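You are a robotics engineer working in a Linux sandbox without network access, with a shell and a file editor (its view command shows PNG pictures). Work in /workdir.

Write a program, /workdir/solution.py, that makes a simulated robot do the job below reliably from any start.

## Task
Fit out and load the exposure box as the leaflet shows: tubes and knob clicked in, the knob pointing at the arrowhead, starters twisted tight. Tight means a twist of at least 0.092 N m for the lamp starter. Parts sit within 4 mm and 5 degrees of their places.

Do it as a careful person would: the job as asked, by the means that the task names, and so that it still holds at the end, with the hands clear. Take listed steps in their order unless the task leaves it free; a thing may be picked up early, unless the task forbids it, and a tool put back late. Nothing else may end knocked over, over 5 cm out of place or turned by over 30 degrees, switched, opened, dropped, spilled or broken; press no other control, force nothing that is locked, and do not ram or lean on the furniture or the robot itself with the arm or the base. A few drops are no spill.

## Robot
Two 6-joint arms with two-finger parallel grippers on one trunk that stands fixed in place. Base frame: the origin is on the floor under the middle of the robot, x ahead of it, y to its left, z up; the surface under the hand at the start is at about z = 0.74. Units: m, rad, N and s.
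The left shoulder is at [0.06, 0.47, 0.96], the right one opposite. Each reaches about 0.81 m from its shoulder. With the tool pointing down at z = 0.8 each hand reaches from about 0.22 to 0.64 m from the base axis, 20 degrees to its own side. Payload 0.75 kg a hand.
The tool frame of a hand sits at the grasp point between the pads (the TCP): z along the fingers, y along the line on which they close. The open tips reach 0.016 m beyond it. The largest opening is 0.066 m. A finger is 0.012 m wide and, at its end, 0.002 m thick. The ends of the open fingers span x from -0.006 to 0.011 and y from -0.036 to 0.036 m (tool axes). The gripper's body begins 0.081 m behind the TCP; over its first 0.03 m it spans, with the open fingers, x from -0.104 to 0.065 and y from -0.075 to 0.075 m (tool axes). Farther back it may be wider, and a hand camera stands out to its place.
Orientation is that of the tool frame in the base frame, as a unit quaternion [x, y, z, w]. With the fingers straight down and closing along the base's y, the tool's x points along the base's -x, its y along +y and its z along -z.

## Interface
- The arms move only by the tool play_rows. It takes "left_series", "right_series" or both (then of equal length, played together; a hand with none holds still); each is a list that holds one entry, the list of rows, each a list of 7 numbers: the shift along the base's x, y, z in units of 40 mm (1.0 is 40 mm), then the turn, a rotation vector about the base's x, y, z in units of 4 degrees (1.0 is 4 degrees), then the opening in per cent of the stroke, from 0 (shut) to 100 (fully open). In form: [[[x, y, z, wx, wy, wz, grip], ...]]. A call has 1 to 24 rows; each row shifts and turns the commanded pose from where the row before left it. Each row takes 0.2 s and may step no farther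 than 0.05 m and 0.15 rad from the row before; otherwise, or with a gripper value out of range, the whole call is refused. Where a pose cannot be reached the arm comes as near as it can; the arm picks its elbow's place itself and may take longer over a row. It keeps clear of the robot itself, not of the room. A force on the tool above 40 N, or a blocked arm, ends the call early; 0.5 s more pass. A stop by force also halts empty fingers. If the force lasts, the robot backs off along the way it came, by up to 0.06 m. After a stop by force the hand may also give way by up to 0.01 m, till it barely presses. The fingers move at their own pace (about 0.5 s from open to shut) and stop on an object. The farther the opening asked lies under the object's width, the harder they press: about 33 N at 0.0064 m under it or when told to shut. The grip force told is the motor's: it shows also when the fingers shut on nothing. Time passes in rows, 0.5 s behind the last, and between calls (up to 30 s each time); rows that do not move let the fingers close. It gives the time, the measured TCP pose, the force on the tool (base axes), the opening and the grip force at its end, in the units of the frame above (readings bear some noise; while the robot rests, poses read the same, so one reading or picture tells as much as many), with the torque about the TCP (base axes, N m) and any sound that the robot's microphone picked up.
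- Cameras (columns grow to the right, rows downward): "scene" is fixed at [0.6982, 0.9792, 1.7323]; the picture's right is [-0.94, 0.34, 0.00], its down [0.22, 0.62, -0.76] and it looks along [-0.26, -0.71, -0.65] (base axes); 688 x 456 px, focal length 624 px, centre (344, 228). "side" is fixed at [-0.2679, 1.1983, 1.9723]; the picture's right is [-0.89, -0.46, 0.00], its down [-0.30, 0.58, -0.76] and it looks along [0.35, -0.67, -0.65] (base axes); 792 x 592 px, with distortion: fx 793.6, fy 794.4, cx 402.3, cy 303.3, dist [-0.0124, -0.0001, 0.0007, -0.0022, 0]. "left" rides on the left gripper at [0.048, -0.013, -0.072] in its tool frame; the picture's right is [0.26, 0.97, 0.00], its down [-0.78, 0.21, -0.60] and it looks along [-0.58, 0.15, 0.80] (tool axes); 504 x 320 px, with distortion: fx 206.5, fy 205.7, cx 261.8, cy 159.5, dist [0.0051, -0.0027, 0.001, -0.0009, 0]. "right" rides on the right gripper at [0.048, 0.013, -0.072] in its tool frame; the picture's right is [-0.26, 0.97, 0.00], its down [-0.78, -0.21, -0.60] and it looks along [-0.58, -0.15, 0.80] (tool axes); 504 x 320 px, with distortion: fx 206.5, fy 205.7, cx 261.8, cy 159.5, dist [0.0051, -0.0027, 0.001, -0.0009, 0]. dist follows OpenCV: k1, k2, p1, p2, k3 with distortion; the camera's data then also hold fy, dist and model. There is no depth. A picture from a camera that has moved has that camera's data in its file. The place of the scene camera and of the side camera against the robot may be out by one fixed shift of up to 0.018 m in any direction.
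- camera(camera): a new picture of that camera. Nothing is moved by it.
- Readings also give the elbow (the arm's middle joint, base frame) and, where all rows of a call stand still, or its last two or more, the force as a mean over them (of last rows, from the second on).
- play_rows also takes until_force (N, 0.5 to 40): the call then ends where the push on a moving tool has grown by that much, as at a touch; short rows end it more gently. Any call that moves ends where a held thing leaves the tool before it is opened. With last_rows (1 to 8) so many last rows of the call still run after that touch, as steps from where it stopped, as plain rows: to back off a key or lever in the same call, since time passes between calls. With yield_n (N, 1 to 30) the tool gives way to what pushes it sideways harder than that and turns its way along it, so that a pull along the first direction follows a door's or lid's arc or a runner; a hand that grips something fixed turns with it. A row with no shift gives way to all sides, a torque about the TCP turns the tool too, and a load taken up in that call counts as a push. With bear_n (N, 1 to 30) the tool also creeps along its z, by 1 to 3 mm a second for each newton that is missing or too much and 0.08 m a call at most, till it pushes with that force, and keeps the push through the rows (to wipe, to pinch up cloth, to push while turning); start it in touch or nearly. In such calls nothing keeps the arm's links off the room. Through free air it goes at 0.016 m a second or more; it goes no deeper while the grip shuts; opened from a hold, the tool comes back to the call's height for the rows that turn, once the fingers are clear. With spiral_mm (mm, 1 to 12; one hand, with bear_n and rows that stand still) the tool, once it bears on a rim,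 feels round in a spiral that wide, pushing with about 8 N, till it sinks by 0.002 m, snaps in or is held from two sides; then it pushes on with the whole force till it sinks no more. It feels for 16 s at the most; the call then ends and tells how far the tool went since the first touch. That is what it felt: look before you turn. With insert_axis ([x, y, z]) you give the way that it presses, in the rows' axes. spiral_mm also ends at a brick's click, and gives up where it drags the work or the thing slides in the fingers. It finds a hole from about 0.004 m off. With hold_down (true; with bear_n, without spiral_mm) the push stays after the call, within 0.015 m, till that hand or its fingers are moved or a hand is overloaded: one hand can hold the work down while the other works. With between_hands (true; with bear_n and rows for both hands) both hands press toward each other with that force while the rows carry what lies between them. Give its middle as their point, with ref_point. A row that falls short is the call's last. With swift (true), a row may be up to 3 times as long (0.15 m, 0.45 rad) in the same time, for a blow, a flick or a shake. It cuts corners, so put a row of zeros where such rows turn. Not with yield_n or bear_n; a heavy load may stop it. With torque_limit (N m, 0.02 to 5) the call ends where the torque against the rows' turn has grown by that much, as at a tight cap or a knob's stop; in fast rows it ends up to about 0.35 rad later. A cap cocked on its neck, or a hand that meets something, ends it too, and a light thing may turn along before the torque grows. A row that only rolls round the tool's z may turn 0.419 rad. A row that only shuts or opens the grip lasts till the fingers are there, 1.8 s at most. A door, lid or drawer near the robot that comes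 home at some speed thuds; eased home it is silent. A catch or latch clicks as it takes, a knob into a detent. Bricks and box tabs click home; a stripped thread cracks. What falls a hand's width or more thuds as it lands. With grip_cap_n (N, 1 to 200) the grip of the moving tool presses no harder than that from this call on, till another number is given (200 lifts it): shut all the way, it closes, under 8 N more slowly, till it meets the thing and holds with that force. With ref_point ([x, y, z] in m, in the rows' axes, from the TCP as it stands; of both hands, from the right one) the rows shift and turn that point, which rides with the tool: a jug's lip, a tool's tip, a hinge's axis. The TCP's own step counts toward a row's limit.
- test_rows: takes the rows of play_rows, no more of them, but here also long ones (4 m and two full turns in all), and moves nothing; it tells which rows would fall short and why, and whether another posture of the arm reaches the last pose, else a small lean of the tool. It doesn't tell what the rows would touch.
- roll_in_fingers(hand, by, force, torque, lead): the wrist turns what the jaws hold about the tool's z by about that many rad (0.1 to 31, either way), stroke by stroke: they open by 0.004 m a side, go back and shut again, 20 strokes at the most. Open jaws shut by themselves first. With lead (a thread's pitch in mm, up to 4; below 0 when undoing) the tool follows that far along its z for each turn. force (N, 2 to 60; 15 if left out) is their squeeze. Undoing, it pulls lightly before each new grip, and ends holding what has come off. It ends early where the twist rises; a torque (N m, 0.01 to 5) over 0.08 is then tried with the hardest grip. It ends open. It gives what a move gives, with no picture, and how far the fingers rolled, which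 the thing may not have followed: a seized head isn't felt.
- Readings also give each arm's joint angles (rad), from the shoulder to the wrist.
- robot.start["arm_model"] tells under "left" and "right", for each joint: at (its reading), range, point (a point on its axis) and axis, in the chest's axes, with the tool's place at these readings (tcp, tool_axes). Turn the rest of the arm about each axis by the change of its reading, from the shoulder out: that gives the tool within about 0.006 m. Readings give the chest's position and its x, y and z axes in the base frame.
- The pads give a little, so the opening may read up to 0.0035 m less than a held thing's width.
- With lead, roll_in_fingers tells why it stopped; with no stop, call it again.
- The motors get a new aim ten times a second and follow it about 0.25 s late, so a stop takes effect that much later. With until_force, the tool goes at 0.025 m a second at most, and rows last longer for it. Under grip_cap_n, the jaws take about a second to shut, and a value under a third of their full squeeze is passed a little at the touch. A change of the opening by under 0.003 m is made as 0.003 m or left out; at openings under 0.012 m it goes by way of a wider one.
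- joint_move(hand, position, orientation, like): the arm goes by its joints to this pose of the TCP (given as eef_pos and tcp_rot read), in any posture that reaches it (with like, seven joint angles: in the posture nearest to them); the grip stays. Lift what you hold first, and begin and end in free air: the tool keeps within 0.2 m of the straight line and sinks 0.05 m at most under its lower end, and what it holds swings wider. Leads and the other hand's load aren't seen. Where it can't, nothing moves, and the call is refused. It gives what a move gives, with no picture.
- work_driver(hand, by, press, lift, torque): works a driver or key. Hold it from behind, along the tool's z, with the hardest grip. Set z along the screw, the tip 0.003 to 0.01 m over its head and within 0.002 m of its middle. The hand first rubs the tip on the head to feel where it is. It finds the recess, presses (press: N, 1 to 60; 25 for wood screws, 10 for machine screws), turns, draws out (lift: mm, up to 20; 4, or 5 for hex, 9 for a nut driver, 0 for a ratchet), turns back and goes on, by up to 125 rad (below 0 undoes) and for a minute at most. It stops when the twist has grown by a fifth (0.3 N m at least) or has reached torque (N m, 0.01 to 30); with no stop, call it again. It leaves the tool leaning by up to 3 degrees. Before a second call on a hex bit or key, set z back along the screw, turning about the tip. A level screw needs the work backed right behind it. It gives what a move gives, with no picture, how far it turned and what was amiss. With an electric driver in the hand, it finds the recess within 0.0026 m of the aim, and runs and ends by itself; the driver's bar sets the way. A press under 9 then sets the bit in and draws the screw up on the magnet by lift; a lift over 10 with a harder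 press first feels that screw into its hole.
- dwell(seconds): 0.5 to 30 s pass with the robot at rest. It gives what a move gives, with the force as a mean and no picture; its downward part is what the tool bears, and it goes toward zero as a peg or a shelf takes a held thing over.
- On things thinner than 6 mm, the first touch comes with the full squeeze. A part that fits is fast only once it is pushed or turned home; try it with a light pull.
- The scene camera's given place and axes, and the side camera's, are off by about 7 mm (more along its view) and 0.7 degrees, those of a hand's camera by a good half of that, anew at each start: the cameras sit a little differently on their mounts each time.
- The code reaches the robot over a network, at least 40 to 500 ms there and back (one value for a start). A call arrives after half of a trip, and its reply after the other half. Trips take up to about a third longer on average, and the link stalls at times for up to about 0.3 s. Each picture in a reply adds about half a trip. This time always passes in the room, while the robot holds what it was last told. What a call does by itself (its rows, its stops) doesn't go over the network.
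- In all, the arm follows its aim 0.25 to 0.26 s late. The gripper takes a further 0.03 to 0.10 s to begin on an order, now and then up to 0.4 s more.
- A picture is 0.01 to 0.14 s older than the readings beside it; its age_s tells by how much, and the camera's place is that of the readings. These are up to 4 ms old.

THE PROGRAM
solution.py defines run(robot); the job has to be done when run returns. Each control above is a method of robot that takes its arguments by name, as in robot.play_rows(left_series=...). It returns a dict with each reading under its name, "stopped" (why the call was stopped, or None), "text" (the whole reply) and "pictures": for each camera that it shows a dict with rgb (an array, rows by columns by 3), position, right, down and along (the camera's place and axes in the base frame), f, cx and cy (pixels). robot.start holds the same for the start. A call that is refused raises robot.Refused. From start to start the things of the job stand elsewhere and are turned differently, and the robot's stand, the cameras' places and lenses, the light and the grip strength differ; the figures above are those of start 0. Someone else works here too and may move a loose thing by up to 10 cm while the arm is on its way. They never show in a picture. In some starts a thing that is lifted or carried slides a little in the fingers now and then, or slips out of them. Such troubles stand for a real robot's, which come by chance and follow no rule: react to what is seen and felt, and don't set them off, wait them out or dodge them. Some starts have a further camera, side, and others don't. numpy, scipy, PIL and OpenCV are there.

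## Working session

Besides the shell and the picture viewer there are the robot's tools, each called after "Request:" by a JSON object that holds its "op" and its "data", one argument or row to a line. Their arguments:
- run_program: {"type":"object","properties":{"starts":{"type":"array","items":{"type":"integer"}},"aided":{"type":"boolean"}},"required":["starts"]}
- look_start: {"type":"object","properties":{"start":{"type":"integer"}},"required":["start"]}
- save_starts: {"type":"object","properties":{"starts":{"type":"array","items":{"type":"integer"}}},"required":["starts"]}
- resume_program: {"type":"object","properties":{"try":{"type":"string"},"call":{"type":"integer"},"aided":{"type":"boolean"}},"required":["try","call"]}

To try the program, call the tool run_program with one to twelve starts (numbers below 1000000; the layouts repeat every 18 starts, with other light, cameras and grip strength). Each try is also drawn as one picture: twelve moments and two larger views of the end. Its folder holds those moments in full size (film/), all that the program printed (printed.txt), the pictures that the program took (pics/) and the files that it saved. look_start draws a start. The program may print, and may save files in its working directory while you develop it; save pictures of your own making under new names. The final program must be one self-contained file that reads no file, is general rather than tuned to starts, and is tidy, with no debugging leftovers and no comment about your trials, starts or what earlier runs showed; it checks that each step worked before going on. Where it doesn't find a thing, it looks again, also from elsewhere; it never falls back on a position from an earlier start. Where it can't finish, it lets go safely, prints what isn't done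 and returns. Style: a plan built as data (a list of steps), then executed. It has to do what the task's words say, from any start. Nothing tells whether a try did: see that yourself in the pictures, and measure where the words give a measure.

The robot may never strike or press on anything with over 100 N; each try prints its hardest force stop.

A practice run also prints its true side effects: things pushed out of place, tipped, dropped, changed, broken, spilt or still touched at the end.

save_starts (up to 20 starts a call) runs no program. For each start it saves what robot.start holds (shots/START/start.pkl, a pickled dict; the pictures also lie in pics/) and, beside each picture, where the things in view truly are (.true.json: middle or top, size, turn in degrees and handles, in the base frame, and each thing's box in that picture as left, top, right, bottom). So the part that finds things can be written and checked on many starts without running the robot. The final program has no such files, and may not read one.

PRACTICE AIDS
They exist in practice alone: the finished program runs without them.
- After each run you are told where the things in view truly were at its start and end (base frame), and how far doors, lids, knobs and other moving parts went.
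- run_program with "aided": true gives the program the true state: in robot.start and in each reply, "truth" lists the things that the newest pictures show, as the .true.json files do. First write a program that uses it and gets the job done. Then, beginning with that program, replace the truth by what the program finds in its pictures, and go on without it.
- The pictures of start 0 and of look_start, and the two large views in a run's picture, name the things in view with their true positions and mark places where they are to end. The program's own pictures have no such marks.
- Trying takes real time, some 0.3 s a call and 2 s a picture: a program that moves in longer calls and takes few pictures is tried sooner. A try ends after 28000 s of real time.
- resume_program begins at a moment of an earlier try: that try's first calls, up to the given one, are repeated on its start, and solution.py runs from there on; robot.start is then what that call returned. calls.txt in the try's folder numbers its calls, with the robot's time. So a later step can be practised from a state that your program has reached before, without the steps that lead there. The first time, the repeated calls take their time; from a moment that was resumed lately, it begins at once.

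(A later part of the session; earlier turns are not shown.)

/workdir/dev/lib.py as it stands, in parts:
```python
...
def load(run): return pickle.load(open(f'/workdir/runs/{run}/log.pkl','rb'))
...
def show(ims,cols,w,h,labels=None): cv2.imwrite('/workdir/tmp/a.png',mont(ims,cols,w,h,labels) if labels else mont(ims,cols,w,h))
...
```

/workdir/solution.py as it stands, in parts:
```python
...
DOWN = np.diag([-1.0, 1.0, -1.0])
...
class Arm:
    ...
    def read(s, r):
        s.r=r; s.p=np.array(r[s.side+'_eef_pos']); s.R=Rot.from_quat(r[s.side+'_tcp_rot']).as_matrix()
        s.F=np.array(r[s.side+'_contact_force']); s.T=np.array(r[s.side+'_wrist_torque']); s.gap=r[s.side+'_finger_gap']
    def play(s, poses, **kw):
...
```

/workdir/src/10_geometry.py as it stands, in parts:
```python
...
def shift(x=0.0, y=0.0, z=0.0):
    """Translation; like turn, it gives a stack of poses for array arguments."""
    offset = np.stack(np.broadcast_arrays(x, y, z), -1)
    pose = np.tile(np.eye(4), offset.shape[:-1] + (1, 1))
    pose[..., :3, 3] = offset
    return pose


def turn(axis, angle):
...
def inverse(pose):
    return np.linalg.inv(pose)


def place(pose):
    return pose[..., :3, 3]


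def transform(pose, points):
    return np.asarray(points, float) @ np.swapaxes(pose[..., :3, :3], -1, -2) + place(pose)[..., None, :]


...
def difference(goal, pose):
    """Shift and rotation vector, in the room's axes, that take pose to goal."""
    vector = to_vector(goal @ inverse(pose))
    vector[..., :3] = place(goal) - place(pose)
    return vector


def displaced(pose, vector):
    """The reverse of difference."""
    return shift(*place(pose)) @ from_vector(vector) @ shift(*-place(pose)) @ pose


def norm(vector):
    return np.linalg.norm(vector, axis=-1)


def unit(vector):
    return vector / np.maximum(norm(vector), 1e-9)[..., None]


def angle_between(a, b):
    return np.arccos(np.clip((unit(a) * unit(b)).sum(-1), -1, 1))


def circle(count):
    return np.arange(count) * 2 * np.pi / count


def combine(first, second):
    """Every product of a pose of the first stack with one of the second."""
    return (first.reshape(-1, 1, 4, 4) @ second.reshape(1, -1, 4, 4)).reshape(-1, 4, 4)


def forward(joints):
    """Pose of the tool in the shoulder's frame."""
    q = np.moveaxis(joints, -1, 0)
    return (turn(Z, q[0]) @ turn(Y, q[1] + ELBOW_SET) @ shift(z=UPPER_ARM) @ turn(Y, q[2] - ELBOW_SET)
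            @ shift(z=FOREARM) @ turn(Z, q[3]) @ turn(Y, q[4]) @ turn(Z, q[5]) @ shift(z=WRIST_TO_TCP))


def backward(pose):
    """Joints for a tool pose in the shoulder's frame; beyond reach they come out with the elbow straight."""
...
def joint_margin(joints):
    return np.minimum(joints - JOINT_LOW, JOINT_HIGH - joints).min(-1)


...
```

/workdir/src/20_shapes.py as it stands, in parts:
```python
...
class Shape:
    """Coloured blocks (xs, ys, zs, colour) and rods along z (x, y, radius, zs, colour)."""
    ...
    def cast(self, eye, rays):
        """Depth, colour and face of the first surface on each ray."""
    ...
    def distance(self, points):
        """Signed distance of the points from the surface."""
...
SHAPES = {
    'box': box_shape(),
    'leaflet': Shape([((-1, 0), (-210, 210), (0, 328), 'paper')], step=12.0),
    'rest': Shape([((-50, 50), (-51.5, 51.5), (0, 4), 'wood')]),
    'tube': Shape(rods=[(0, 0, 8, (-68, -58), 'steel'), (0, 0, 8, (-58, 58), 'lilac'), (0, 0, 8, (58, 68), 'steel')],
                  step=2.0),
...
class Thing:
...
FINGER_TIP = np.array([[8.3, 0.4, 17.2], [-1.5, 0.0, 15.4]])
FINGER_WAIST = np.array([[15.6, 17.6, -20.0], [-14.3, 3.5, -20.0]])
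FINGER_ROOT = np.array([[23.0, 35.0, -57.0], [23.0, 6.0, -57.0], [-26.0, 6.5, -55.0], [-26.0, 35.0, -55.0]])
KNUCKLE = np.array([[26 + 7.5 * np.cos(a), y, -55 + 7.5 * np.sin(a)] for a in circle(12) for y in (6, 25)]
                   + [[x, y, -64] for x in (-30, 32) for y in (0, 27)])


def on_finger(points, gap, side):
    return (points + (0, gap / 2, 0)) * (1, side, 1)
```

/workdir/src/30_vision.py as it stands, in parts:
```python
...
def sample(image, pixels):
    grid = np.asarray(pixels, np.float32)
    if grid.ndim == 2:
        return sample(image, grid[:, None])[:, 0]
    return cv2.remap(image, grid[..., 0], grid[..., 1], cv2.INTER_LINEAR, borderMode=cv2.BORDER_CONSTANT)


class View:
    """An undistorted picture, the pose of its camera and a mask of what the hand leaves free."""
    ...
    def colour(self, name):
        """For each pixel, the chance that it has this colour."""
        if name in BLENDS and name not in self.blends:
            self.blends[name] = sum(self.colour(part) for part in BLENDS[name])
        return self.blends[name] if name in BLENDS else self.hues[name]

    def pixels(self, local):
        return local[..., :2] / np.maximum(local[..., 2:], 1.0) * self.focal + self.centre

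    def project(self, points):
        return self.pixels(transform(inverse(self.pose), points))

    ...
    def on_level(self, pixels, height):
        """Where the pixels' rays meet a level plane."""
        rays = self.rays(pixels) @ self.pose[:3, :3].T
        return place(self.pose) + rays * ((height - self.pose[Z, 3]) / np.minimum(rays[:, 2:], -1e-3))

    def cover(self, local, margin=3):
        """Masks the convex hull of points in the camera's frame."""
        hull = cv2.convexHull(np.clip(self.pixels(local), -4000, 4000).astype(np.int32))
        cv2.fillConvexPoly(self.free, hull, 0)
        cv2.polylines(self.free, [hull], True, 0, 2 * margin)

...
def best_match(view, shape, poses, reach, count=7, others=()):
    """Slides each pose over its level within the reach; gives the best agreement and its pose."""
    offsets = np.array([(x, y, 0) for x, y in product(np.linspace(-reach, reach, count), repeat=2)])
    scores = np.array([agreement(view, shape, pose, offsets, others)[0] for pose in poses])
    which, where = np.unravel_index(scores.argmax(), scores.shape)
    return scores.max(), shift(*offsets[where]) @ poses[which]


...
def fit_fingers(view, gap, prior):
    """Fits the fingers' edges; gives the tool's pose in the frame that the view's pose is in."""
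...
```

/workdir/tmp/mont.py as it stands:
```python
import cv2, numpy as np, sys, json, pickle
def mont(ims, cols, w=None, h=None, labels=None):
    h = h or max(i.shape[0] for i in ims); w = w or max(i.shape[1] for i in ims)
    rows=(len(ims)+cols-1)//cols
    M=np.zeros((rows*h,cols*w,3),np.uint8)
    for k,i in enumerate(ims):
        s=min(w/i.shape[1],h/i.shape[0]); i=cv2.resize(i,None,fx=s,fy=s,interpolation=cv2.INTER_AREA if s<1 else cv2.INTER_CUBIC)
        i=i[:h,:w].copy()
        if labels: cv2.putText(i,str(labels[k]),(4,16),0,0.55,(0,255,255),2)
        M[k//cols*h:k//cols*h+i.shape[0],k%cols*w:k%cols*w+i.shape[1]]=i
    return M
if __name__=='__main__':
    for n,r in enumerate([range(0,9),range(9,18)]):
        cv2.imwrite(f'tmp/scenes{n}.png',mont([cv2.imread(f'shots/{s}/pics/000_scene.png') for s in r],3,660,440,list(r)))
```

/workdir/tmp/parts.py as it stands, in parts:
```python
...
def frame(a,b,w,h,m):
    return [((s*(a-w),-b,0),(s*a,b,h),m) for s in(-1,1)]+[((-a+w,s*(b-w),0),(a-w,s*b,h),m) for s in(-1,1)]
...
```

View /workdir/tmp/a.png

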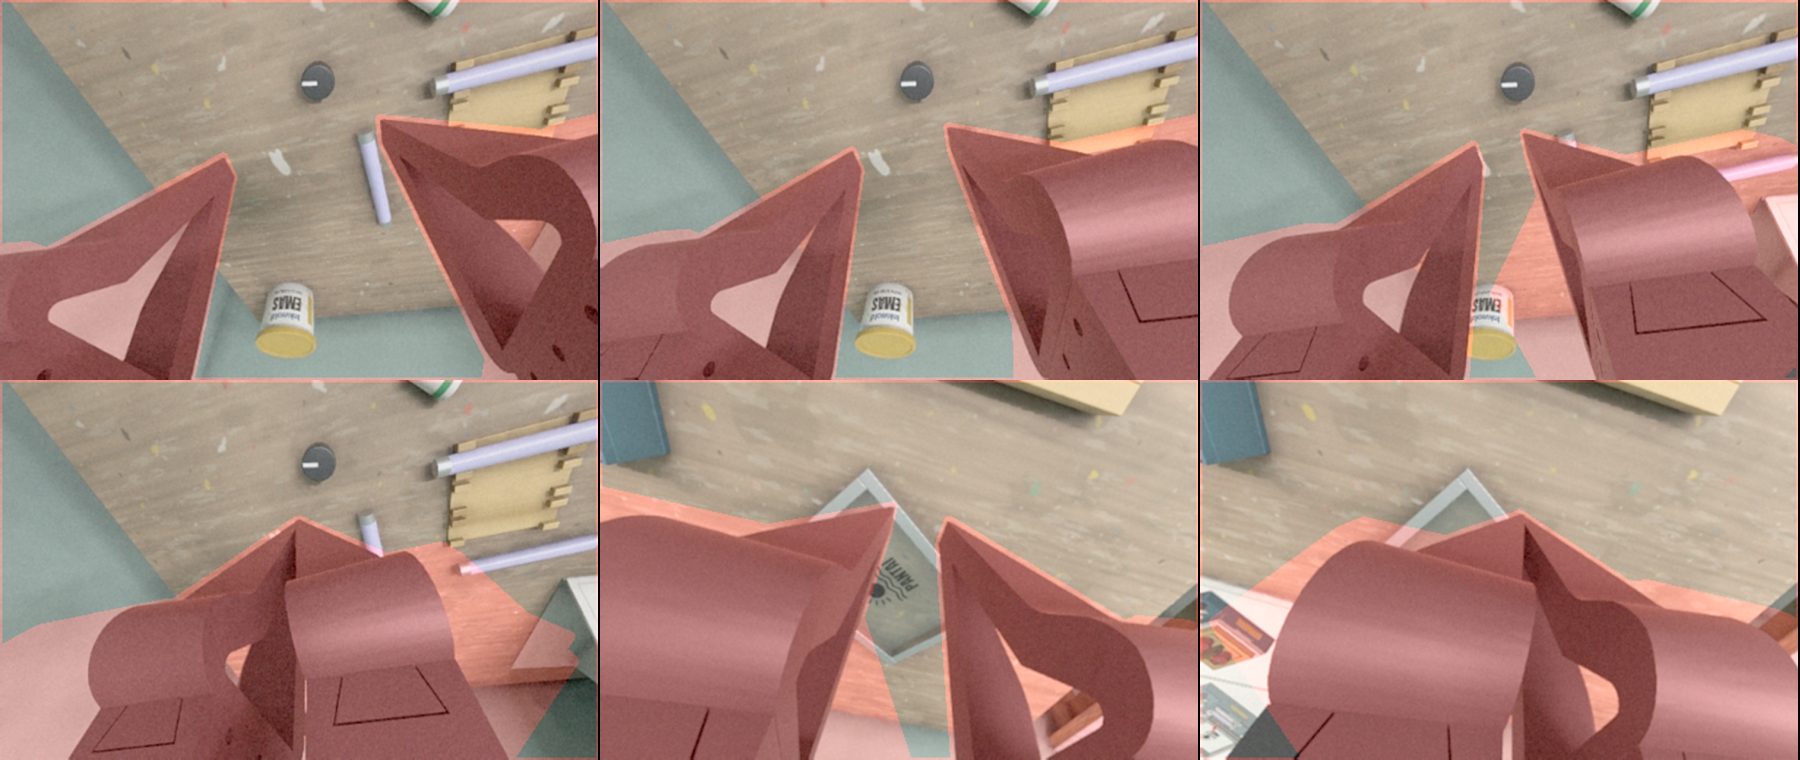

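```bash
cd /workdir/src && python - <<'E'
import re
s=open('20_shapes.py').read()
s=s.replace("""FINGER_ROOT = np.array([[23.0, 35.0, -57.0], [23.0, 6.0, -57.0], [-26.0, 6.5, -55.0], [-26.0, 35.0, -55.0]])
KNUCKLE = np.array([[26 + 7.5 * np.cos(a), y, -55 + 7.5 * np.sin(a)] for a in circle(12) for y in (6, 25)]
                   + [[x, y, -64] for x in (-30, 32) for y in (0, 27)])
""","""FINGER_ROOT = np.array([[20.0, 27.0, -45.0], [20.0, 6.0, -50.0], [-26.0, 6.5, -55.0], [-26.0, 27.0, -55.0]])
KNUCKLE = np.array([[26 + 7.5 * np.cos(a), y, -55 + 7.5 * np.sin(a)] for a in circle(12) for y in (6, 24)]
                   + [[x, y, -64] for x in (-30, 28) for y in (6, 24)])
""")
s=s.replace("""    'rest': Shape""","""    'stand': Shape([((-300, 150), (-750, 750), (0, 80), 'dark')],
                   [(60, y, 75, (80, 260), 'dark') for y in (-470, 470)], step=50.0),
    'rest': Shape""")
s+='''

def hand_spheres(gap):
    """Centres and radii of spheres that stand for the hand, in the tool frame."""
    finger = np.array([(x, y, z) for z in (16, 10, 3, -5, -14, -24, -36, -50)
                       for x in np.linspace(0.36 * z - 7.5, 11.7 - 0.2 * z, 3) for y in (0, 9.2 - 0.43 * z)])
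    fingers = [(*point, 0) for side in (-1, 1) for point in on_finger(finger, gap, side)]
    body = [(x, y, -96, 20) for x in np.linspace(-89, 50, 7) for y in np.linspace(-60, 60, 6)]
    rest = [(55, -13, -78, 27), (55, 13, -78, 27), (0, 0, -145, 50), (0, 0, -200, 50)]
    spheres = np.array(fingers + body + rest, float)
    return spheres[:, :3], spheres[:, 3]
'''
open('20_shapes.py','w').write(s)
E
cat > 40_arm.py <<'E'
# ---------------------------------------------------------------------------------------------------------------
# One arm with its hand and camera
# ---------------------------------------------------------------------------------------------------------------

FULL_GAP = 66.0
ENCODER_STEP = 0.00153
# How far a joint's command has to lead it, moving backward and moving forward.
JOINT_LEAD = np.array([[-3.5, -33.0, -27.0, -4.0, 4.0, -5.0], [3.5, 14.0, -5.0, 4.0, 16.0, 5.0]]) / 1000


class Setback(Exception):
    """A step went wrong in a way that another attempt may mend."""


class Arm:
    """Moves the true tool frame, making up for the joints' zero errors and friction."""

    def __init__(self, robot, side):
        self.robot, self.side = robot, side
        self.outward = 1 if side == 'left' else -1
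        self.mirror = np.array([-1, 1, 1, -1, 1, -1]) if side == 'left' else np.ones(6)
        shoulder = np.add(robot.start['chest position'], robot.start['arm_model'][side]['point'][1])
        self.told_base = self.base = shift(*(1000 * shoulder - TABLE_HEIGHT * UP))
        self.zero, self.lead = np.zeros(6), JOINT_LEAD.copy()
        self.sightings, self.held = [], None
        self.read(robot.start)
        self.aim, self.opening = self.joints, self.gap
        picture = robot.start['pictures'][side]
        camera = shift(*(1000 * np.array(picture['position']) - TABLE_HEIGHT * UP))
        camera[:3, :3] = Rotation.from_matrix(np.c_[picture['right'], picture['down'], picture['along']]).as_matrix()
        self.told_mount = self.mount = inverse(self.pose()) @ camera
        self.mounts = []

    def read(self, reply):
        self.joints = np.delete(reply[f'{self.side}_joint angles'], 2) * self.mirror
        self.gap = 1000 * reply[f'{self.side}_finger_gap']
        self.force = np.array(reply[f'{self.side}_contact_force'])
        return reply

    def pose(self, joints=None):
        return self.base @ forward((self.joints if joints is None else joints) + self.zero)

    def solve(self, pose):
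        return backward(inverse(self.base) @ pose) - self.zero

    def command(self, aims, **options):
        """Plays rows through the given joint commands."""
        rows, last = [], self.aim
        for aim in aims:
            step = difference(forward(aim), forward(last))
            count = int(max(norm(step[:3]) / 44, norm(step[3:]) / 0.135)) + 1
            poses = forward(np.linspace(last, aim, count + 1))
            steps = difference(poses[1:], poses[:-1]) / np.repeat([40, 4 * DEG], 3)
            rows += [[*step.tolist(), 100 * min(self.opening / FULL_GAP, 1)] for step in steps]
            last = aim
        self.aim = last
        for first in range(0, len(rows), 24):
            reply = self.read(self.robot.play_rows(**{f'{self.side}_series': [rows[first:first + 24]]}, **options))
            if reply['stopped'] or 'out of reach' in reply['text']:
                self.aim = self.joints
                break
        return reply

    def drive(self, path, learn=True, **options):
        """Leads the joints along a path, one row for each entry, and learns how far they trailed."""
        start, lead, last, aims = self.joints, self.aim - self.joints, self.joints, []
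        way = np.full(6, -1)
        for joints in path:
            moving = np.abs(joints - last) > 0.65 * ENCODER_STEP
            way = np.where(moving, joints > last, way)
            last = np.where(moving, joints, last)
            lead = np.where(way >= 0, self.lead[way, range(6)], lead)
            aims.append(np.where(way >= 0, joints, start) + lead)
        reply = self.command(aims + aims[-1:], **options)
        if learn and not reply['stopped']:
            miss = np.clip(path[-1] - self.joints, -0.02, 0.02) * (way >= 0)
            stuck = (way >= 0) & (np.abs(self.joints - start) < 0.3 * ENCODER_STEP)
            self.lead[way, range(6)] += miss + stuck * (2 * way - 1) * 0.001
            self.lead[1 - way, range(6)] += miss * (np.abs(path - start).max() > 0.15)
        return reply

    def glide(self, pose, pace=12.0, **options):
        """Moves the tool in a straight line, by pace mm a row."""
        start = self.pose()
        change = difference(pose, start)
        count = int(max(norm(change[:3]) / pace, norm(change[3:]) / 0.1)) + 1
        poses = np.array([displaced(start, change * share) for share in np.arange(1, count + 1) / count])
        return self.drive(self.solve(poses), **options)

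    def settle(self, pose, tolerance=0.6, tries=5):
        """Corrects the joints until the tool is at the pose; gives the distance that is left."""
        for attempt in range(tries + 1):
            error = difference(pose, self.pose())
            if attempt == tries or (norm(error[:3]) < tolerance and norm(error[3:]) < 0.01 * tolerance):
                return norm(error[:3])
            self.glide(pose)

    def grip(self, opening, **options):
        self.opening = opening
        return self.command([self.aim], **options)

    def view(self):
        picture = self.robot.camera(camera=self.side)['pictures'][self.side]
        view = View(picture, self.pose() @ self.mount)
        if len(self.mounts) < 7 and self.gap > 35 and not self.held:
            self.measure_mount(view)
        to_camera = inverse(self.mount)
        for side, part in product((-1, 1), (np.vstack([FINGER_TIP, FINGER_WAIST, FINGER_ROOT]), KNUCKLE)):
            view.cover(transform(to_camera, on_finger(part, self.gap, side)))
        return view

    def measure_mount(self, view):
        """Finds how the camera sits on the hand from where the fingers show."""
        view.pose = self.told_mount
        tool, share = fit_fingers(view, self.gap, (np.eye(4), self.told_mount, (4, 4, 4, 0.01, 0.01, 0.01)))
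        if share > 0.7:
            self.mounts.append(difference(inverse(tool) @ self.told_mount, self.told_mount))
            self.mount = displaced(self.told_mount, np.median(self.mounts, 0))
        view.pose = self.pose() @ self.mount

    def calibrate(self, box, box_spread):
        """Solves for the joints' zeros and the shoulder's pose from the sightings of the box."""
        joints, cameras = (np.array(column) for column in zip(*self.sightings))
        ahead = shift(z=60)
        seen = cameras @ inverse(self.mount) @ ahead
        spread = np.r_[np.array([1, 1.5, 1.5, 3, 3, 3]) * DEG, [5, 5, 8], [0.3 * DEG] * 3, box_spread]

        def unpack(x):
            x = x * spread
            return x[:6], displaced(self.told_base, x[6:12]), displaced(box.pose, np.r_[x[12:14], 0, 0, 0, x[14]])

        def residuals(x):
            zero, base, box_pose = unpack(x)
            errors = difference(box_pose @ seen, base @ forward(joints + zero) @ ahead)
            errors = errors / np.repeat([0.5, 0.2 * DEG], 3)
            return np.r_[(errors / (1 + (errors ** 2).sum(1, keepdims=True) / 25) ** 0.25).ravel(), x]

        self.zero, self.base, box.pose = unpack(least_squares(residuals, np.zeros(len(spread))).x)
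E
cat > 50_room.py <<'E'
# ---------------------------------------------------------------------------------------------------------------
# What is known of the room
# ---------------------------------------------------------------------------------------------------------------


@dataclass
class Looks:
    """How a kind of thing is found: by a patch of one colour, and by the ways in which it can rest."""
    count: int
    colour: str
    patch: tuple
    areas: tuple
    reach: float
    rests: np.ndarray


def headings(rest, count, span=2 * np.pi):
    return turn(Z, np.arange(count) * span / count) @ rest


LYING = turn(Y, np.pi / 2)
LOOKS = {
    'box': Looks(1, 'teal', (0, 0, 45), (8000, 90000), 70, headings(shift(), 24)),
    'leaflet': Looks(1, 'paper', (0, 0, 150), (25000, 900000), 150, headings(turn(Y, 36 * DEG), 24)),
    'tube': Looks(3, 'lilac', (0, 0, 0), (500, 3200), 15, headings(shift(z=10.5) @ LYING, 24, np.pi)),
    'starter': Looks(3, 'green', (0, 0, 9), (25, 500), 8, np.vstack([headings(shift(z=10.5) @ LYING, 16),
                                                                   [shift(z=18), shift(z=18) @ DOWN]])),
    'knob': Looks(1, 'dark', (0, 0, 12), (350, 1600), 6, headings(shift(), 18)),
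    'glass': Looks(1, 'dark', (11.5, 0, 5), (150, 1500), 9, headings(shift(), 48)),
    'screen': Looks(1, 'pink', (0, 0, 3), (2500, 16000), 30, headings(shift(), 18, np.pi)),
    'pad': Looks(1, 'brown', (0, 0, 45), (250, 2600), 15, headings(shift(), 18, np.pi)),
    'weight': Looks(2, 'red', (0, 0, 15), (700, 3200), 9, headings(shift(), 1)),
}
ON_A_LEVEL = (8, 8, 1.5, 0.01, 0.01, 0.15)
GRID = np.stack(np.meshgrid(np.arange(150, 800, 5.0), np.arange(-700, 700, 5.0), 0.0, indexing='ij'), -1)[:, :, 0]


def search(view, kind, seed, others=(), level=0.0):
    """The pose of a thing of this kind whose patch is near the seed, and its agreement with the picture."""
    looks, shape = LOOKS[kind], SHAPES[kind]
    patches = transform(looks.rests, [looks.patch])[:, 0]
    pixel = view.project([seed])
    spots = np.array([view.on_level(pixel, level + height)[0] for height in patches[:, Z]])
    score, pose = best_match(view, shape, shift(*(spots - patches).T) @ looks.rests, looks.reach, 9, others)
    for angle, reach in (7 * DEG, looks.reach / 4), (2.5 * DEG, looks.reach / 12):
        if score > 0.1:
            poses = np.array([displaced(pose, [0, 0, 0, 0, 0, angle * k]) for k in np.linspace(-1, 1, 5)])
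            score, pose = best_match(view, shape, poses, reach, 7, others)
    return pose, score


class Room:
    def __init__(self):
        self.things = [Thing('stand', np.eye(4), True)]
        self.bare = np.zeros(GRID.shape[:2], bool)

    def all(self, kind):
        return [thing for thing in self.things if thing.kind == kind]

    @property
    def box(self):
        return self.all('box')[0]

    def besides(self, *things):
        return [thing for thing in self.things if thing not in things]

    def clearance(self, points, radii=0.0, ignore=(), table=True):
        """The least room, up to 30 mm, around each set of spheres."""
        flat, radii = points.reshape(-1, 3), np.broadcast_to(radii, points.shape[:-1]).ravel()
        room = np.minimum(flat[:, Z] - radii, 30) if table else np.full(len(flat), 30.0)
        for thing in self.besides(*ignore):
            local = transform(inverse(thing.pose), flat)
            outside = np.maximum(thing.shape.corners[0] - local, local - thing.shape.corners[-1]).max(1) - radii
            near = np.flatnonzero(outside < room)
            for part in np.array_split(near, len(near) // 20000 + 1) if len(near) else ():
                room[part] = np.minimum(room[part], thing.shape.distance(local[part]) - radii[part])
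        return room.reshape(points.shape[:-1]).min(-1)

    def note_table(self, view):
        local = transform(inverse(view.pose), GRID)
        wood = cv2.medianBlur(view.colour('table') * view.free, 5)
        self.bare |= (sample(wood, view.pixels(local)) > 0.5) & (local[..., Z] > 50) & (norm(local) < 600)
E
cat > 60_motion.py <<'E'
# ---------------------------------------------------------------------------------------------------------------
# Moving through free air and looking
# ---------------------------------------------------------------------------------------------------------------

PARKED = np.array([0.0, -0.35, 1.95, 0.0, 1.5, 0.0])
SIGHT_LINE = unit(np.array([0.0, -0.36, 1.0]))


def moving_spheres(arm):
    """The hand and what it holds, in the tool frame."""
    centres, radii = hand_spheres(arm.gap)
    if arm.held:
        points = transform(arm.held.pose, arm.held.shape.points[::max(1, len(arm.held.shape.points) // 120)])
        centres, radii = np.vstack([centres, points]), np.r_[radii, np.zeros(len(points))]
    return centres, radii


def raised(arm, joints, height):
    """The joints with the shoulder lifted until the tool is about that high."""
    tool = place(arm.pose(joints))
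    angle = max(0.0, height - tool[Z]) / norm(tool[:2] - place(arm.base)[:2])
    return np.clip(joints + angle * np.array([0, -1, 0, 0, np.cos(joints[3]), 0]), JOINT_LOW - 0.1, JOINT_HIGH + 0.05)


def rows_through(corners, pace):
    """Joints for each row of a move through the corners that starts and ends gently."""
    fine = np.vstack([np.linspace(a, b, 30) for a, b in zip(corners, corners[1:])])
    poses = forward(fine)
    steps = difference(poses[1:], poses[:-1])
    effort = np.r_[0, np.cumsum(np.maximum(norm(steps[:, :3]) / pace, norm(steps[:, 3:]) / 0.125) + 1e-9)]
    speeds = np.ones(int(effort[-1]) + 3)
    speeds[[1, -2]], speeds[[0, -1]] = 0.7, 0.35
    marks = np.cumsum(speeds) / speeds.sum() * effort[-1]
    return np.stack([np.interp(marks, effort, column) for column in fine.T], -1)


def travel(arm, room, joints):
    """Goes to the joints by the lowest way that is clear."""
    centres, radii = moving_spheres(arm)
    ends = room.clearance(transform(arm.pose(np.array([arm.joints, joints])), centres), radii)
    ways = []
    for height in range(0, 400, 30):
        corners = [arm.joints, raised(arm, arm.joints, height), raised(arm, joints, height), joints]
        path = rows_through(corners, 10.0)
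        poses = arm.pose(path)
        gone = norm(place(poses)[:, None] - place(poses[[0, -1]]))
        needed = np.minimum((ends - 4 + gone / 6).min(1), 20)
        ways.append(((room.clearance(transform(poses, centres), radii) - needed).min(), corners))
        if ways[-1][0] >= 0:
            break
    spare, corners = max(ways, key=lambda way: way[0])
    if spare < -15:
        raise Setback('there is no clear way for the arm')
    if arm.drive(rows_through(corners, 28.0 if arm.held else 38.0))['stopped']:
        raise Setback('the arm met something on its way')


def look(arm, room, point, distance, heading=None, steepness=1.0, floor=0.0):
    """Takes a picture of a point from above, if asked with the picture's top toward a heading."""
    slants = np.vstack([[np.eye(4)]] + [turn(Z, circle(10)) @ turn(Y, slant * DEG) @ turn(Z, -circle(10))
                                        for slant in (12, 24, 36, 48)])
    rays = combine(slants, turn(Z, circle(24)) @ DOWN)
    cameras = shift(*point) @ rays @ shift(z=-distance) @ turn(X, np.arcsin(SIGHT_LINE[Y]))
    tools = cameras @ inverse(arm.mount)
    joints = arm.solve(tools)
    cost = steepness * (angle_between(rays[:, :3, Z], -UP) / 0.4) ** 2 + 0.3 * norm(joints - arm.joints)
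    if heading is not None:
        cost += 4 * angle_between(-cameras[:, :2, Y], np.array([np.cos(heading), np.sin(heading)]))
    usable = np.flatnonzero((joint_margin(joints) > 0.05) & (place(tools)[:, Z] > floor))
    centres, radii = moving_spheres(arm)
    for index in usable[cost[usable].argsort()]:
        if room.clearance(transform(tools[index], centres), radii) >= 22:
            travel(arm, room, joints[index])
            return arm.view()
    return None
E
cat > ../dev/tools.py <<'E'
# development only
import pickle as _pk, time as _time
np.set_printoptions(precision=1, suppress=True, linewidth=200)
class Rec:
    def __init__(s, robot):
        s._r = robot; s.start = robot.start; s.Refused = robot.Refused
        s.log = [('start', {}, s._strip(robot.start), {})]; s.truth = {}; s.time = 0
    def _strip(s, r):
        r = dict(r)
        if r.get('pictures'): r['pictures'] = {c: {k: v for k, v in p.items() if k != 'rgb'} for c, p in r['pictures'].items()}
        return r
    def __getattr__(s, name):
        f = getattr(s._r, name)
        def call(**kw):
            r = f(**kw); s.log.append((name, kw, s._strip(r), {})); s.time = r.get('time_s', s.time); return r
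        return call
    def tag(s, **kw): s.log[-1][3].update(kw)
    def save(s): _pk.dump(s.log, open('log.pkl', 'wb'))
def _wrap(cls, name, after):
    f = getattr(cls, name)
    def g(s, *a, **k):
        r = f(s, *a, **k); after(s, r, *a, **k); return r
    setattr(cls, name, g)
_wrap(Arm, 'view', lambda s, v: s.robot.tag(side=s.side, joints=s.joints, gap=s.gap, pose=v.pose, mount=s.mount, zero=s.zero, base=s.base, held=s.held and (s.held.kind, s.held.pose)))
_wrap(Arm, 'command', lambda s, r, aims, **k: s.robot.tag(side=s.side, joints=s.joints, aim=s.aim, aims=np.array(aims), pose=s.pose(), held=s.held and s.held.kind))
_wrap(Arm, 'drive', lambda s, r, path, **k: s.robot.tag(path=np.array(path)))
def true_pose(t):
    c = np.array(t['centre']) * 1000 - [0, 0, 740]; a = t['yaw'] * DEG; n = t['name']
    kind = next(k for k in ('box', 'leaflet', 'rest', 'tube', 'starter', 'knob', 'glass', 'screen', 'pad', 'weight', '') if k in n)
    if kind == 'tube' or kind == 'starter' and 60 < t['tilt'] < 120: return kind, shift(*c) @ turn(Z, a) @ LYING
    if kind == 'starter': return kind, shift(*c) @ turn(Y, t['tilt'] * DEG)
    if kind == 'leaflet': return kind, shift(c[0], c[1], 0) @ turn(Z, a + 90 * DEG) @ shift(x=-96.5) @ turn(Y, 36 * DEG)
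    return kind, shift(c[0], c[1], c[2] - 500 * t['size'][2]) @ turn(Z, a + 90 * DEG)
def extra(r):
    return [l for l in r['text'].split('\n') if l and not l.startswith(('left_', 'right_', 'time_s', 'chest', 'left joints', 'right joints'))]
def run(robot):
    robot = Rec(robot)
    try: main(robot)
    finally: robot.save(); print('time', robot.time, 'cpu', round(_time.process_time()), 'calls', len(robot.log))
E
cat > ../build.sh <<'E'
#!/bin/bash
# build.sh [dev file]  -> solution.py ; without an argument the final program
cd /workdir
if [ -z "$1" ]; then files=$(ls src/[1-9]*.py); else files="$(ls src/[1-8]*.py) dev/tools.py $1"; fi
python - $files <<'P'
import sys
open('solution.py','w').write('\n\n\n'.join(open(f).read().strip('\n') for f in sys.argv[1:])+'\n')
P
python -c "import ast;ast.parse(open('/workdir/solution.py').read())" && wc -l solution.py
E
chmod +x ../build.sh
cat > ../dev/e5.py <<'E'
def sight_box(arm, room, view, first):
    box = room.box; sh = box.shape; pose = box.pose
    if len(arm.sightings) < 3:
        poses = np.array([displaced(pose, [0, 0, 0, 0, 0, a * DEG]) for a in np.linspace(-9, 9, 7)])
        s, pose = best_match(view, sh, poses, 40 if not arm.sightings else 20, 15)
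    pose, share = fit(view, sh, pose, (10, 10, 15, .08, .08, .08), reaches=(14, 10, 6, 4, 3, 2.5))
    e = difference(pose, box.pose)
    if share > 0.4:
        arm.sightings.append((arm.joints, inverse(pose) @ view.pose))
        arm.calibrate(box, (30, 30, 0.1) if first else (1e-3, 1e-3, 1e-6))
    return f'{share:.2f}/{norm(e[:3]):.1f}'
def main(robot):
    room = Room(); L, R = Arm(robot, 'left'), Arm(robot, 'right')
    for A in (L, R):
        A.drive(rows_through([A.joints, raised(A, A.joints, 300), raised(A, PARKED, 300)], 38))
    tr = dict(true_pose(t) for t in robot.start['truth'])
    for h, p in ((0, (430, 0, 0)), (np.pi, (430, 0, 0)), (0, (600, 0, 100)), (np.pi, (600, 0, 100))):
        v = look(R, room, p, 430 - p[2], h, floor=285); robot.tag(what='first')
        if v is None: continue
        for t in robot.log[-1][2].get('truth', []):
            k, M = true_pose(t); tr.setdefault(k, M)
    room.things += [Thing('box', displaced(tr['box'], [8, -8, 0, 0, 0, .02]), True), Thing('leaflet', tr['leaflet'], True)]
    for A in (R, L):
        out = []
        for (x, y), d, h in (((0, -20), 260, 180), ((0, -90), 190, 250), ((0, 60), 200, 180), ((-20, -90), 160, 130), ((0, 40), 170, 90), ((0, -60), 200, 20), ((20, 40), 170, -40), ((0, -90), 170, -90)):
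            v = look(A, room, transform(room.box.pose, [(x, y, 30)])[0], d, h * DEG * -A.outward, 0.4)
            if v is not None: robot.tag(what='box'); out.append(sight_box(A, room, v, A is R))
        print(A.side, *out, 'zero', A.zero / DEG, 'base', difference(A.base, A.told_base)[:3], 'box', difference(room.box.pose, tr['box'])[:3])
        robot.tag(cal=(A.zero, A.base, A.mount, room.box.pose, A.sightings))
        for x, y in ((270, 150), (430, 150), (600, 150), (600, 420), (430, 420), (270, 420)):
            v = look(A, room, (x, y * A.outward, 0), 290, np.pi, floor=120)
            if v is not None: robot.tag(what='survey')
        if A is R:
            tr.update({})
            parts = [true_pose(t) for t in robot.start['truth']]
            for kind, d, h in (('pad', 190, 180), ('pad', 150, 90), ('pad', 150, 0), ('knob', 110, 180), ('knob', 100, 90), ('starter', 120, 150), ('tube', 140, 180)):
                for M in [M for k, M in parts if k == kind][:1]:
                    v = look(A, room, place(M) + 25 * UP, d, h * DEG, 0.2, floor=75)
                    if v is not None: robot.tag(what=kind)
            P = A.pose(); res = []
            rng = np.random.default_rng(1)
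            for k in range(4):
                G = shift(room.box.pose[0, 3] + rng.uniform(-60, 20), rng.uniform(-250, -120), 110) @ turn(Z, rng.uniform(0, 1.5)) @ DOWN
                if joint_margin(A.solve(G)) < 0.05: continue
                travel(A, room, A.solve(G))
                for G2 in (G, shift(z=-25) @ G):
                    r = []
                    for i in range(5):
                        A.glide(G2); r.append(norm(difference(G2, A.pose())[:3]))
                    res.append(np.array(r))
            print(*res)
        travel(A, room, PARKED)
E
cd .. && ./build.sh dev/e5.py && python - <<'E'
import sys; sys.path.insert(0,'/workdir/dev')
from lib import *
print(place(forward(PARKED))+[60,-470,220], forward(PARKED)[:3,2])
q=np.random.uniform(JOINT_LOW,JOINT_HIGH,(5,6)); print(np.abs(backward(forward(q))-q).max(1))
E
```

```text
935 solution.py
[ 321.67 -470.    314.1 ] [ 0.04  0.   -1.  ]
[0.   3.55 0.   0.   0.  ]
```

Request:
{"op": "run_program", "data": {
  "starts": [0,6],
  "aided": true
}}

```text
start 0: the program crashed; ended at 4 s after 1 calls; force stops 0; side effects: none; picture: runs/007_start0/film.png
truly, at the start (base frame, m): framed glass middle [0.557, 0.316, 0.749], turned -170.0 degrees; pink coated screen middle [0.288, 0.374, 0.754], turned 105.0 degrees; pressure pad middle [0.236, -0.295, 0.765], turned -94.0 degrees; red ring weight middle [0.486, -0.538, 0.75], turned -110.0 degrees; red ring weight middle [0.26, -0.443, 0.75], turned -105.0 degrees; lamp tube middle [0.445, -0.353, 0.753], turned -111.0 degrees; lamp starter middle [0.312, -0.279, 0.75], turned 87.0 degrees; lamp tube middle [0.478, -0.366, 0.753], turned -111.0 degrees; lamp starter middle [0.353, -0.256, 0.758], turned -60.0 degrees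; lamp tube middle [0.61, -0.427, 0.748], turned 88.0 degrees; lamp starter middle [0.374, -0.394, 0.75], turned -162.0 degrees; timer knob middle [0.355, -0.517, 0.748], turned 97.0 degrees; exposure box middle [0.385, -0.049, 0.767], turned -90.0 degrees; tube rest middle [0.479, -0.366, 0.746], turned -111.0 degrees; exposure leaflet middle [0.631, -0.058, 0.873], turned -92.0 degrees
truly, at the end (base frame, m): framed glass middle [0.557, 0.316, 0.749], turned -170.0 degrees; pink coated screen middle [0.288, 0.374, 0.754], turned 105.0 degrees; pressure pad middle [0.236, -0.295, 0.765], turned -94.0 degrees; red ring weight middle [0.486, -0.538, 0.75], turned -110.0 degrees; red ring weight middle [0.26, -0.443, 0.75], turned -105.0 degrees; lamp tube middle [0.445, -0.353, 0.753], turned -111.0 degrees; lamp starter middle [0.312, -0.279, 0.75], turned 87.0 degrees; lamp tube middle [0.478, -0.366, 0.753], turned -111.0 degrees; lamp starter middle [0.353, -0.256, 0.758], turned -60.0 degrees; lamp tube middle [0.61, -0.427, 0.748], turned 88.0 degrees; lamp starter middle [0.374, -0.394, 0.75], turned -162.0 degrees; timer knob middle [0.355, -0.517, 0.748], turned 97.0 degrees; tube rest middle [0.479, -0.366, 0.746], turned -111.0 degrees; exposure box middle [0.385, -0.049, 0.767], turned -90.0 degrees
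time 4.2 cpu 0 calls 2
Traceback (most recent call last):
  File "solution.py", line 880, in run
    try: main(robot)
         ~~~~^^^^^^^
  File "solution.py", line 898, in main
    A.drive(rows_through([A.joints, raised(A, A.joints, 300), raised(A, PARKED, 300)], 38))
    ~~~~~~~^^^^^^^^^^^^^^^^^^^^^^^^^^^^^^^^^^^^^^^^^^^^^^^^^^^^^^^^^^^^^^^^^^^^^^^^^^^^^^^^
  File "solution.py", line 864, in g
    r = f(s, *a, **k); after(s, r, *a, **k); return r
  File "solution.py", line 620, in drive
    self.lead[1 - way, range(6)] += miss * (np.abs(path - start).max() > 0.15)
    ~~~~~~~~~^^^^^^^^^^^^^^^^^^^
IndexError: index 2 is out of bounds for axis 0 with size 2

start 6: the program crashed; ended at 3 s after 1 calls; force stops 0; side effects: none; picture: runs/007_start6/film.png
truly, at the start (base frame, m): framed glass middle [0.701, 0.44, 0.749], turned 157.0 degrees; pink coated screen middle [0.417, 0.52, 0.754], turned 114.0 degrees; pressure pad middle [0.343, -0.192, 0.765], turned 106.0 degrees; red ring weight middle [0.539, -0.321, 0.75], turned -105.0 degrees; red ring weight middle [0.337, 0.077, 0.75], turned -70.0 degrees; lamp tube middle [0.554, -0.2, 0.753], turned -86.0 degrees; lamp starter middle [0.442, -0.133, 0.75], turned 56.0 degrees; lamp tube middle [0.59, -0.197, 0.753], turned -86.0 degrees; lamp starter middle [0.596, -0.1, 0.75], turned -173.0 degrees; lamp tube middle [0.689, -0.226, 0.748], turned 93.0 degrees; lamp starter middle [0.494, -0.23, 0.75], turned 98.0 degrees; timer knob middle [0.44, -0.292, 0.748], turned 98.0 degrees; exposure box middle [0.485, 0.101, 0.767], turned -90.0 degrees; tube rest middle [0.59, -0.197, 0.746], turned -86.0 degrees
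truly, at the end (base frame, m): framed glass middle [0.701, 0.44, 0.749], turned 157.0 degrees; pink coated screen middle [0.417, 0.52, 0.754], turned 114.0 degrees; pressure pad middle [0.343, -0.192, 0.765], turned 106.0 degrees; red ring weight middle [0.539, -0.321, 0.75], turned -105.0 degrees; red ring weight middle [0.337, 0.077, 0.75], turned -70.0 degrees; lamp tube middle [0.554, -0.2, 0.753], turned -86.0 degrees; lamp starter middle [0.442, -0.133, 0.75], turned 56.0 degrees; lamp tube middle [0.59, -0.197, 0.753], turned -86.0 degrees; lamp starter middle [0.596, -0.1, 0.75], turned -173.0 degrees; lamp tube middle [0.689, -0.226, 0.748], turned 93.0 degrees; lamp starter middle [0.494, -0.23, 0.75], turned 98.0 degrees; timer knob middle [0.44, -0.292, 0.748], turned 98.0 degrees; tube rest middle [0.59, -0.197, 0.746], turned -86.0 degrees; exposure box middle [0.485, 0.101, 0.767], turned -90.0 degrees
time 3.4 cpu 0 calls 2
Traceback (most recent call last):
  File "solution.py", line 880, in run
    try: main(robot)
         ~~~~^^^^^^^
  File "solution.py", line 898, in main
    A.drive(rows_through([A.joints, raised(A, A.joints, 300), raised(A, PARKED, 300)], 38))
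    ~~~~~~~^^^^^^^^^^^^^^^^^^^^^^^^^^^^^^^^^^^^^^^^^^^^^^^^^^^^^^^^^^^^^^^^^^^^^^^^^^^^^^^^
  File "solution.py", line 864, in g
    r = f(s, *a, **k); after(s, r, *a, **k); return r
  File "solution.py", line 620, in drive
    self.lead[1 - way, range(6)] += miss * (np.abs(path - start).max() > 0.15)
    ~~~~~~~~~^^^^^^^^^^^^^^^^^^^
IndexError: index 2 is out of bounds for axis 0 with size 2
```

```bash
cd /workdir && python - <<'E'
s=open('src/40_arm.py').read()
s=s.replace("""        way = np.full(6, -1)
        for joints in path:
            moving = np.abs(joints - last) > 0.65 * ENCODER_STEP
            way = np.where(moving, joints > last, way)
            last = np.where(moving, joints, last)
            lead = np.where(way >= 0, self.lead[way, range(6)], lead)
            aims.append(np.where(way >= 0, joints, start) + lead)
""","""        way, moved = np.zeros(6, int), np.zeros(6, bool)
        for joints in path:
            moving = np.abs(joints - last) > 0.65 * ENCODER_STEP
            way, last, moved = np.where(moving, joints > last, way), np.where(moving, joints, last), moved | moving
            aims.append(np.where(moved, joints + self.lead[way, range(6)], start + lead))
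""").replace("0.02, 0.02) * (way >= 0)","0.02, 0.02) * moved").replace("stuck = (way >= 0) &","stuck = moved &")
open('src/40_arm.py','w').write(s)
E
cat > dev/mock.py <<'E'
"""smoke test: python dev/mock.py START  (kinematic robot, crude pictures)"""
import sys, pickle, numpy as np, cv2, os
os.chdir('/workdir/tmp'); S={}; exec(compile(open('/workdir/solution.py').read(),'solution.py','exec'),S); globals().update({k:v for k,v in S.items() if k[0]!='_'})
exec(open('/workdir/dev/tools.py').read().split('def true_pose')[1].split('def extra')[0].join(['def true_pose','']))
RGB=dict(teal=(52,80,95),steel=(170,180,180),white=(225,228,222),paper=(215,220,215),wood=(190,150,85),dark=(50,52,50),lilac=(180,175,220),green=(70,145,95),pink=(190,90,140),brown=(150,88,55),red=(190,62,57),hole=(60,20,20))
class Mock:
    class Refused(Exception): pass
    def __init__(s,k):
        s.start=pickle.load(open(f'/workdir/shots/{k}/start.pkl','rb')); import json,glob
        T={}
        for f in glob.glob(f'/workdir/shots/{k}/pics/*.true.json'):
            for t in json.load(open(f))['things']: T[t['name'],tuple(np.round(t['centre'],2))]=t
        s.start['truth']=list(T.values()); s.things=[Thing(*true_pose(t)) for t in T.values() if true_pose(t)[0]]; s.t=0
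        s.A={c:Arm(s,c) for c in('left','right')}; s.cmd={c:forward(a.joints) for c,a in s.A.items()}; s.held={}
        for a in s.A.values(): a.lead=a.lead*0.9
    def reply(s,**k):
        r=dict(stopped=None,text='',time_s=s.t,**k)
        for c,a in s.A.items(): r.update({c+'_joint angles':np.insert(np.round(a.joints/.001534)*.001534*a.mirror,2,0),c+'_finger_gap':a.gap/1000,c+'_contact_force':[0,0,0],c+'_wrist_torque':[0,0,0],c+'_finger_force':0})
        return r
    def play_rows(s,**kw):
        for c,a in s.A.items():
            for row in kw.get(c+'_series',[[]])[0]:
                v=np.array(row[:6])*np.repeat([40,4*DEG],3); assert norm(v[:3])<=50 and norm(v[3:])<=.15 and 0<=row[6]<=100 and len(kw[c+'_series'][0])<=24
                s.cmd[c]=displaced(s.cmd[c],v); q=backward(s.cmd[c]); a.joints=np.clip(a.joints,q-a.lead[1],q-a.lead[0]); s.t+=.2; g=row[6]*.66
                if c in s.held:
                    t,M=s.held[c]; t.pose=a.pose()@M
                    if g<=a.gap: continue
                    del s.held[c]
                if g<a.gap:
                    for t in s.things:
                        ys=np.linspace(-a.gap/2,a.gap/2,67); d=t.shape.distance(transform(inverse(t.pose)@a.pose(),np.c_[0*ys+3,ys,0*ys+11]))
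                        if t.kind not in('box','rest') and (d<0).any() and np.ptp(ys[d<0])>g:
                            g=np.ptp(ys[d<0]); s.held[c]=t,shift(y=-ys[d<0].mean())@inverse(a.pose())@t.pose
                a.gap=g
        s.t+=.7; return s.reply()
    def camera(s,camera):
        a=s.A[camera]; p=dict(s.start['pictures'][camera],dist=[0]*5); v=View(p,a.pose()@a.mount); s.t+=.5
        px=np.stack(np.meshgrid(np.arange(504.),np.arange(320.)),-1).reshape(-1,2); R=v.rays(px); P=v.on_level(px,0)
        im=np.where(((P[:,0]>190)&(P[:,0]<850)&(abs(P[:,1])<700))[:,None],(140.,117,94),(110.,130,125)); D=np.full(len(px),1e5)
        for t in s.things:
            M=inverse(t.pose)@v.pose; k=np.flatnonzero(norm(np.cross(unit(R),transform(inverse(M),[t.shape.middle])[0]))<t.shape.radius)
            if not len(k): continue
            d,c,f=t.shape.cast(place(M),R[k]@M[:3,:3].T); h=d<D[k]; D[k[h]]=d[h]
            for n in set(c[h]): m=h&(c==n); im[k[m]]=np.outer(np.array([.7,.82,1,.88])[f[m]],RGB[n])
        im=im.reshape(320,504,3).astype(np.uint8)
        for side in(-1,1):
            for part in(np.vstack([FINGER_TIP,FINGER_WAIST]),KNUCKLE): cv2.fillConvexPoly(im,cv2.convexHull((16*v.pixels(transform(inverse(a.mount),on_finger(part,a.gap,side)))).astype(np.int32)),(35,35,35),cv2.LINE_AA,4)
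        return dict(pictures={camera:dict(p,rgb=im)},text='',stopped=None,truth=s.start['truth'])
    def __getattr__(s,n): return lambda **k: s.reply()
S['run'](Mock(int(sys.argv[1])))
E
./build.sh dev/e5.py && time python dev/mock.py 0
```

```text
933 solution.py
right 0.82/11.1 0.87/1.0 0.87/1.4 0.89/1.3 0.87/0.6 0.89/0.4 0.87/0.4 0.88/0.9 zero [ 0.  -0.  -0.1 -0.   0.1 -0. ] base [ 0.  -0.  -1.5] box [0.2 0.1 0. ]
[0.3 0.3 0.3 0.3 0.3] [0.9 0.6 0.6 0.6 0.6] [1.9 0.3 0.3 0.3 0.3] [0.6 0.2 0.2 0.2 0.2] [0.3 0.3 0.3 0.3 0.3] [0.6 0.4 0.4 0.4 0.4] [0.2 0.2 0.2 0.2 0.2] [0.6 0.2 0.2 0.2 0.2]
left 0.85/1.3 0.85/0.6 0.87/0.3 0.87/0.5 0.88/0.5 0.88/0.5 0.87/0.6 0.86/0.4 zero [-0.1 -0.2  0.2  0.1  0.1 -0.2] base [ 2.  -0.2 -2.7] box [0.2 0.1 0. ]
time 233.1999999999969 cpu 34 calls 131
real	0m24.914s
user	0m31.588s
sys	0m2.948s
```

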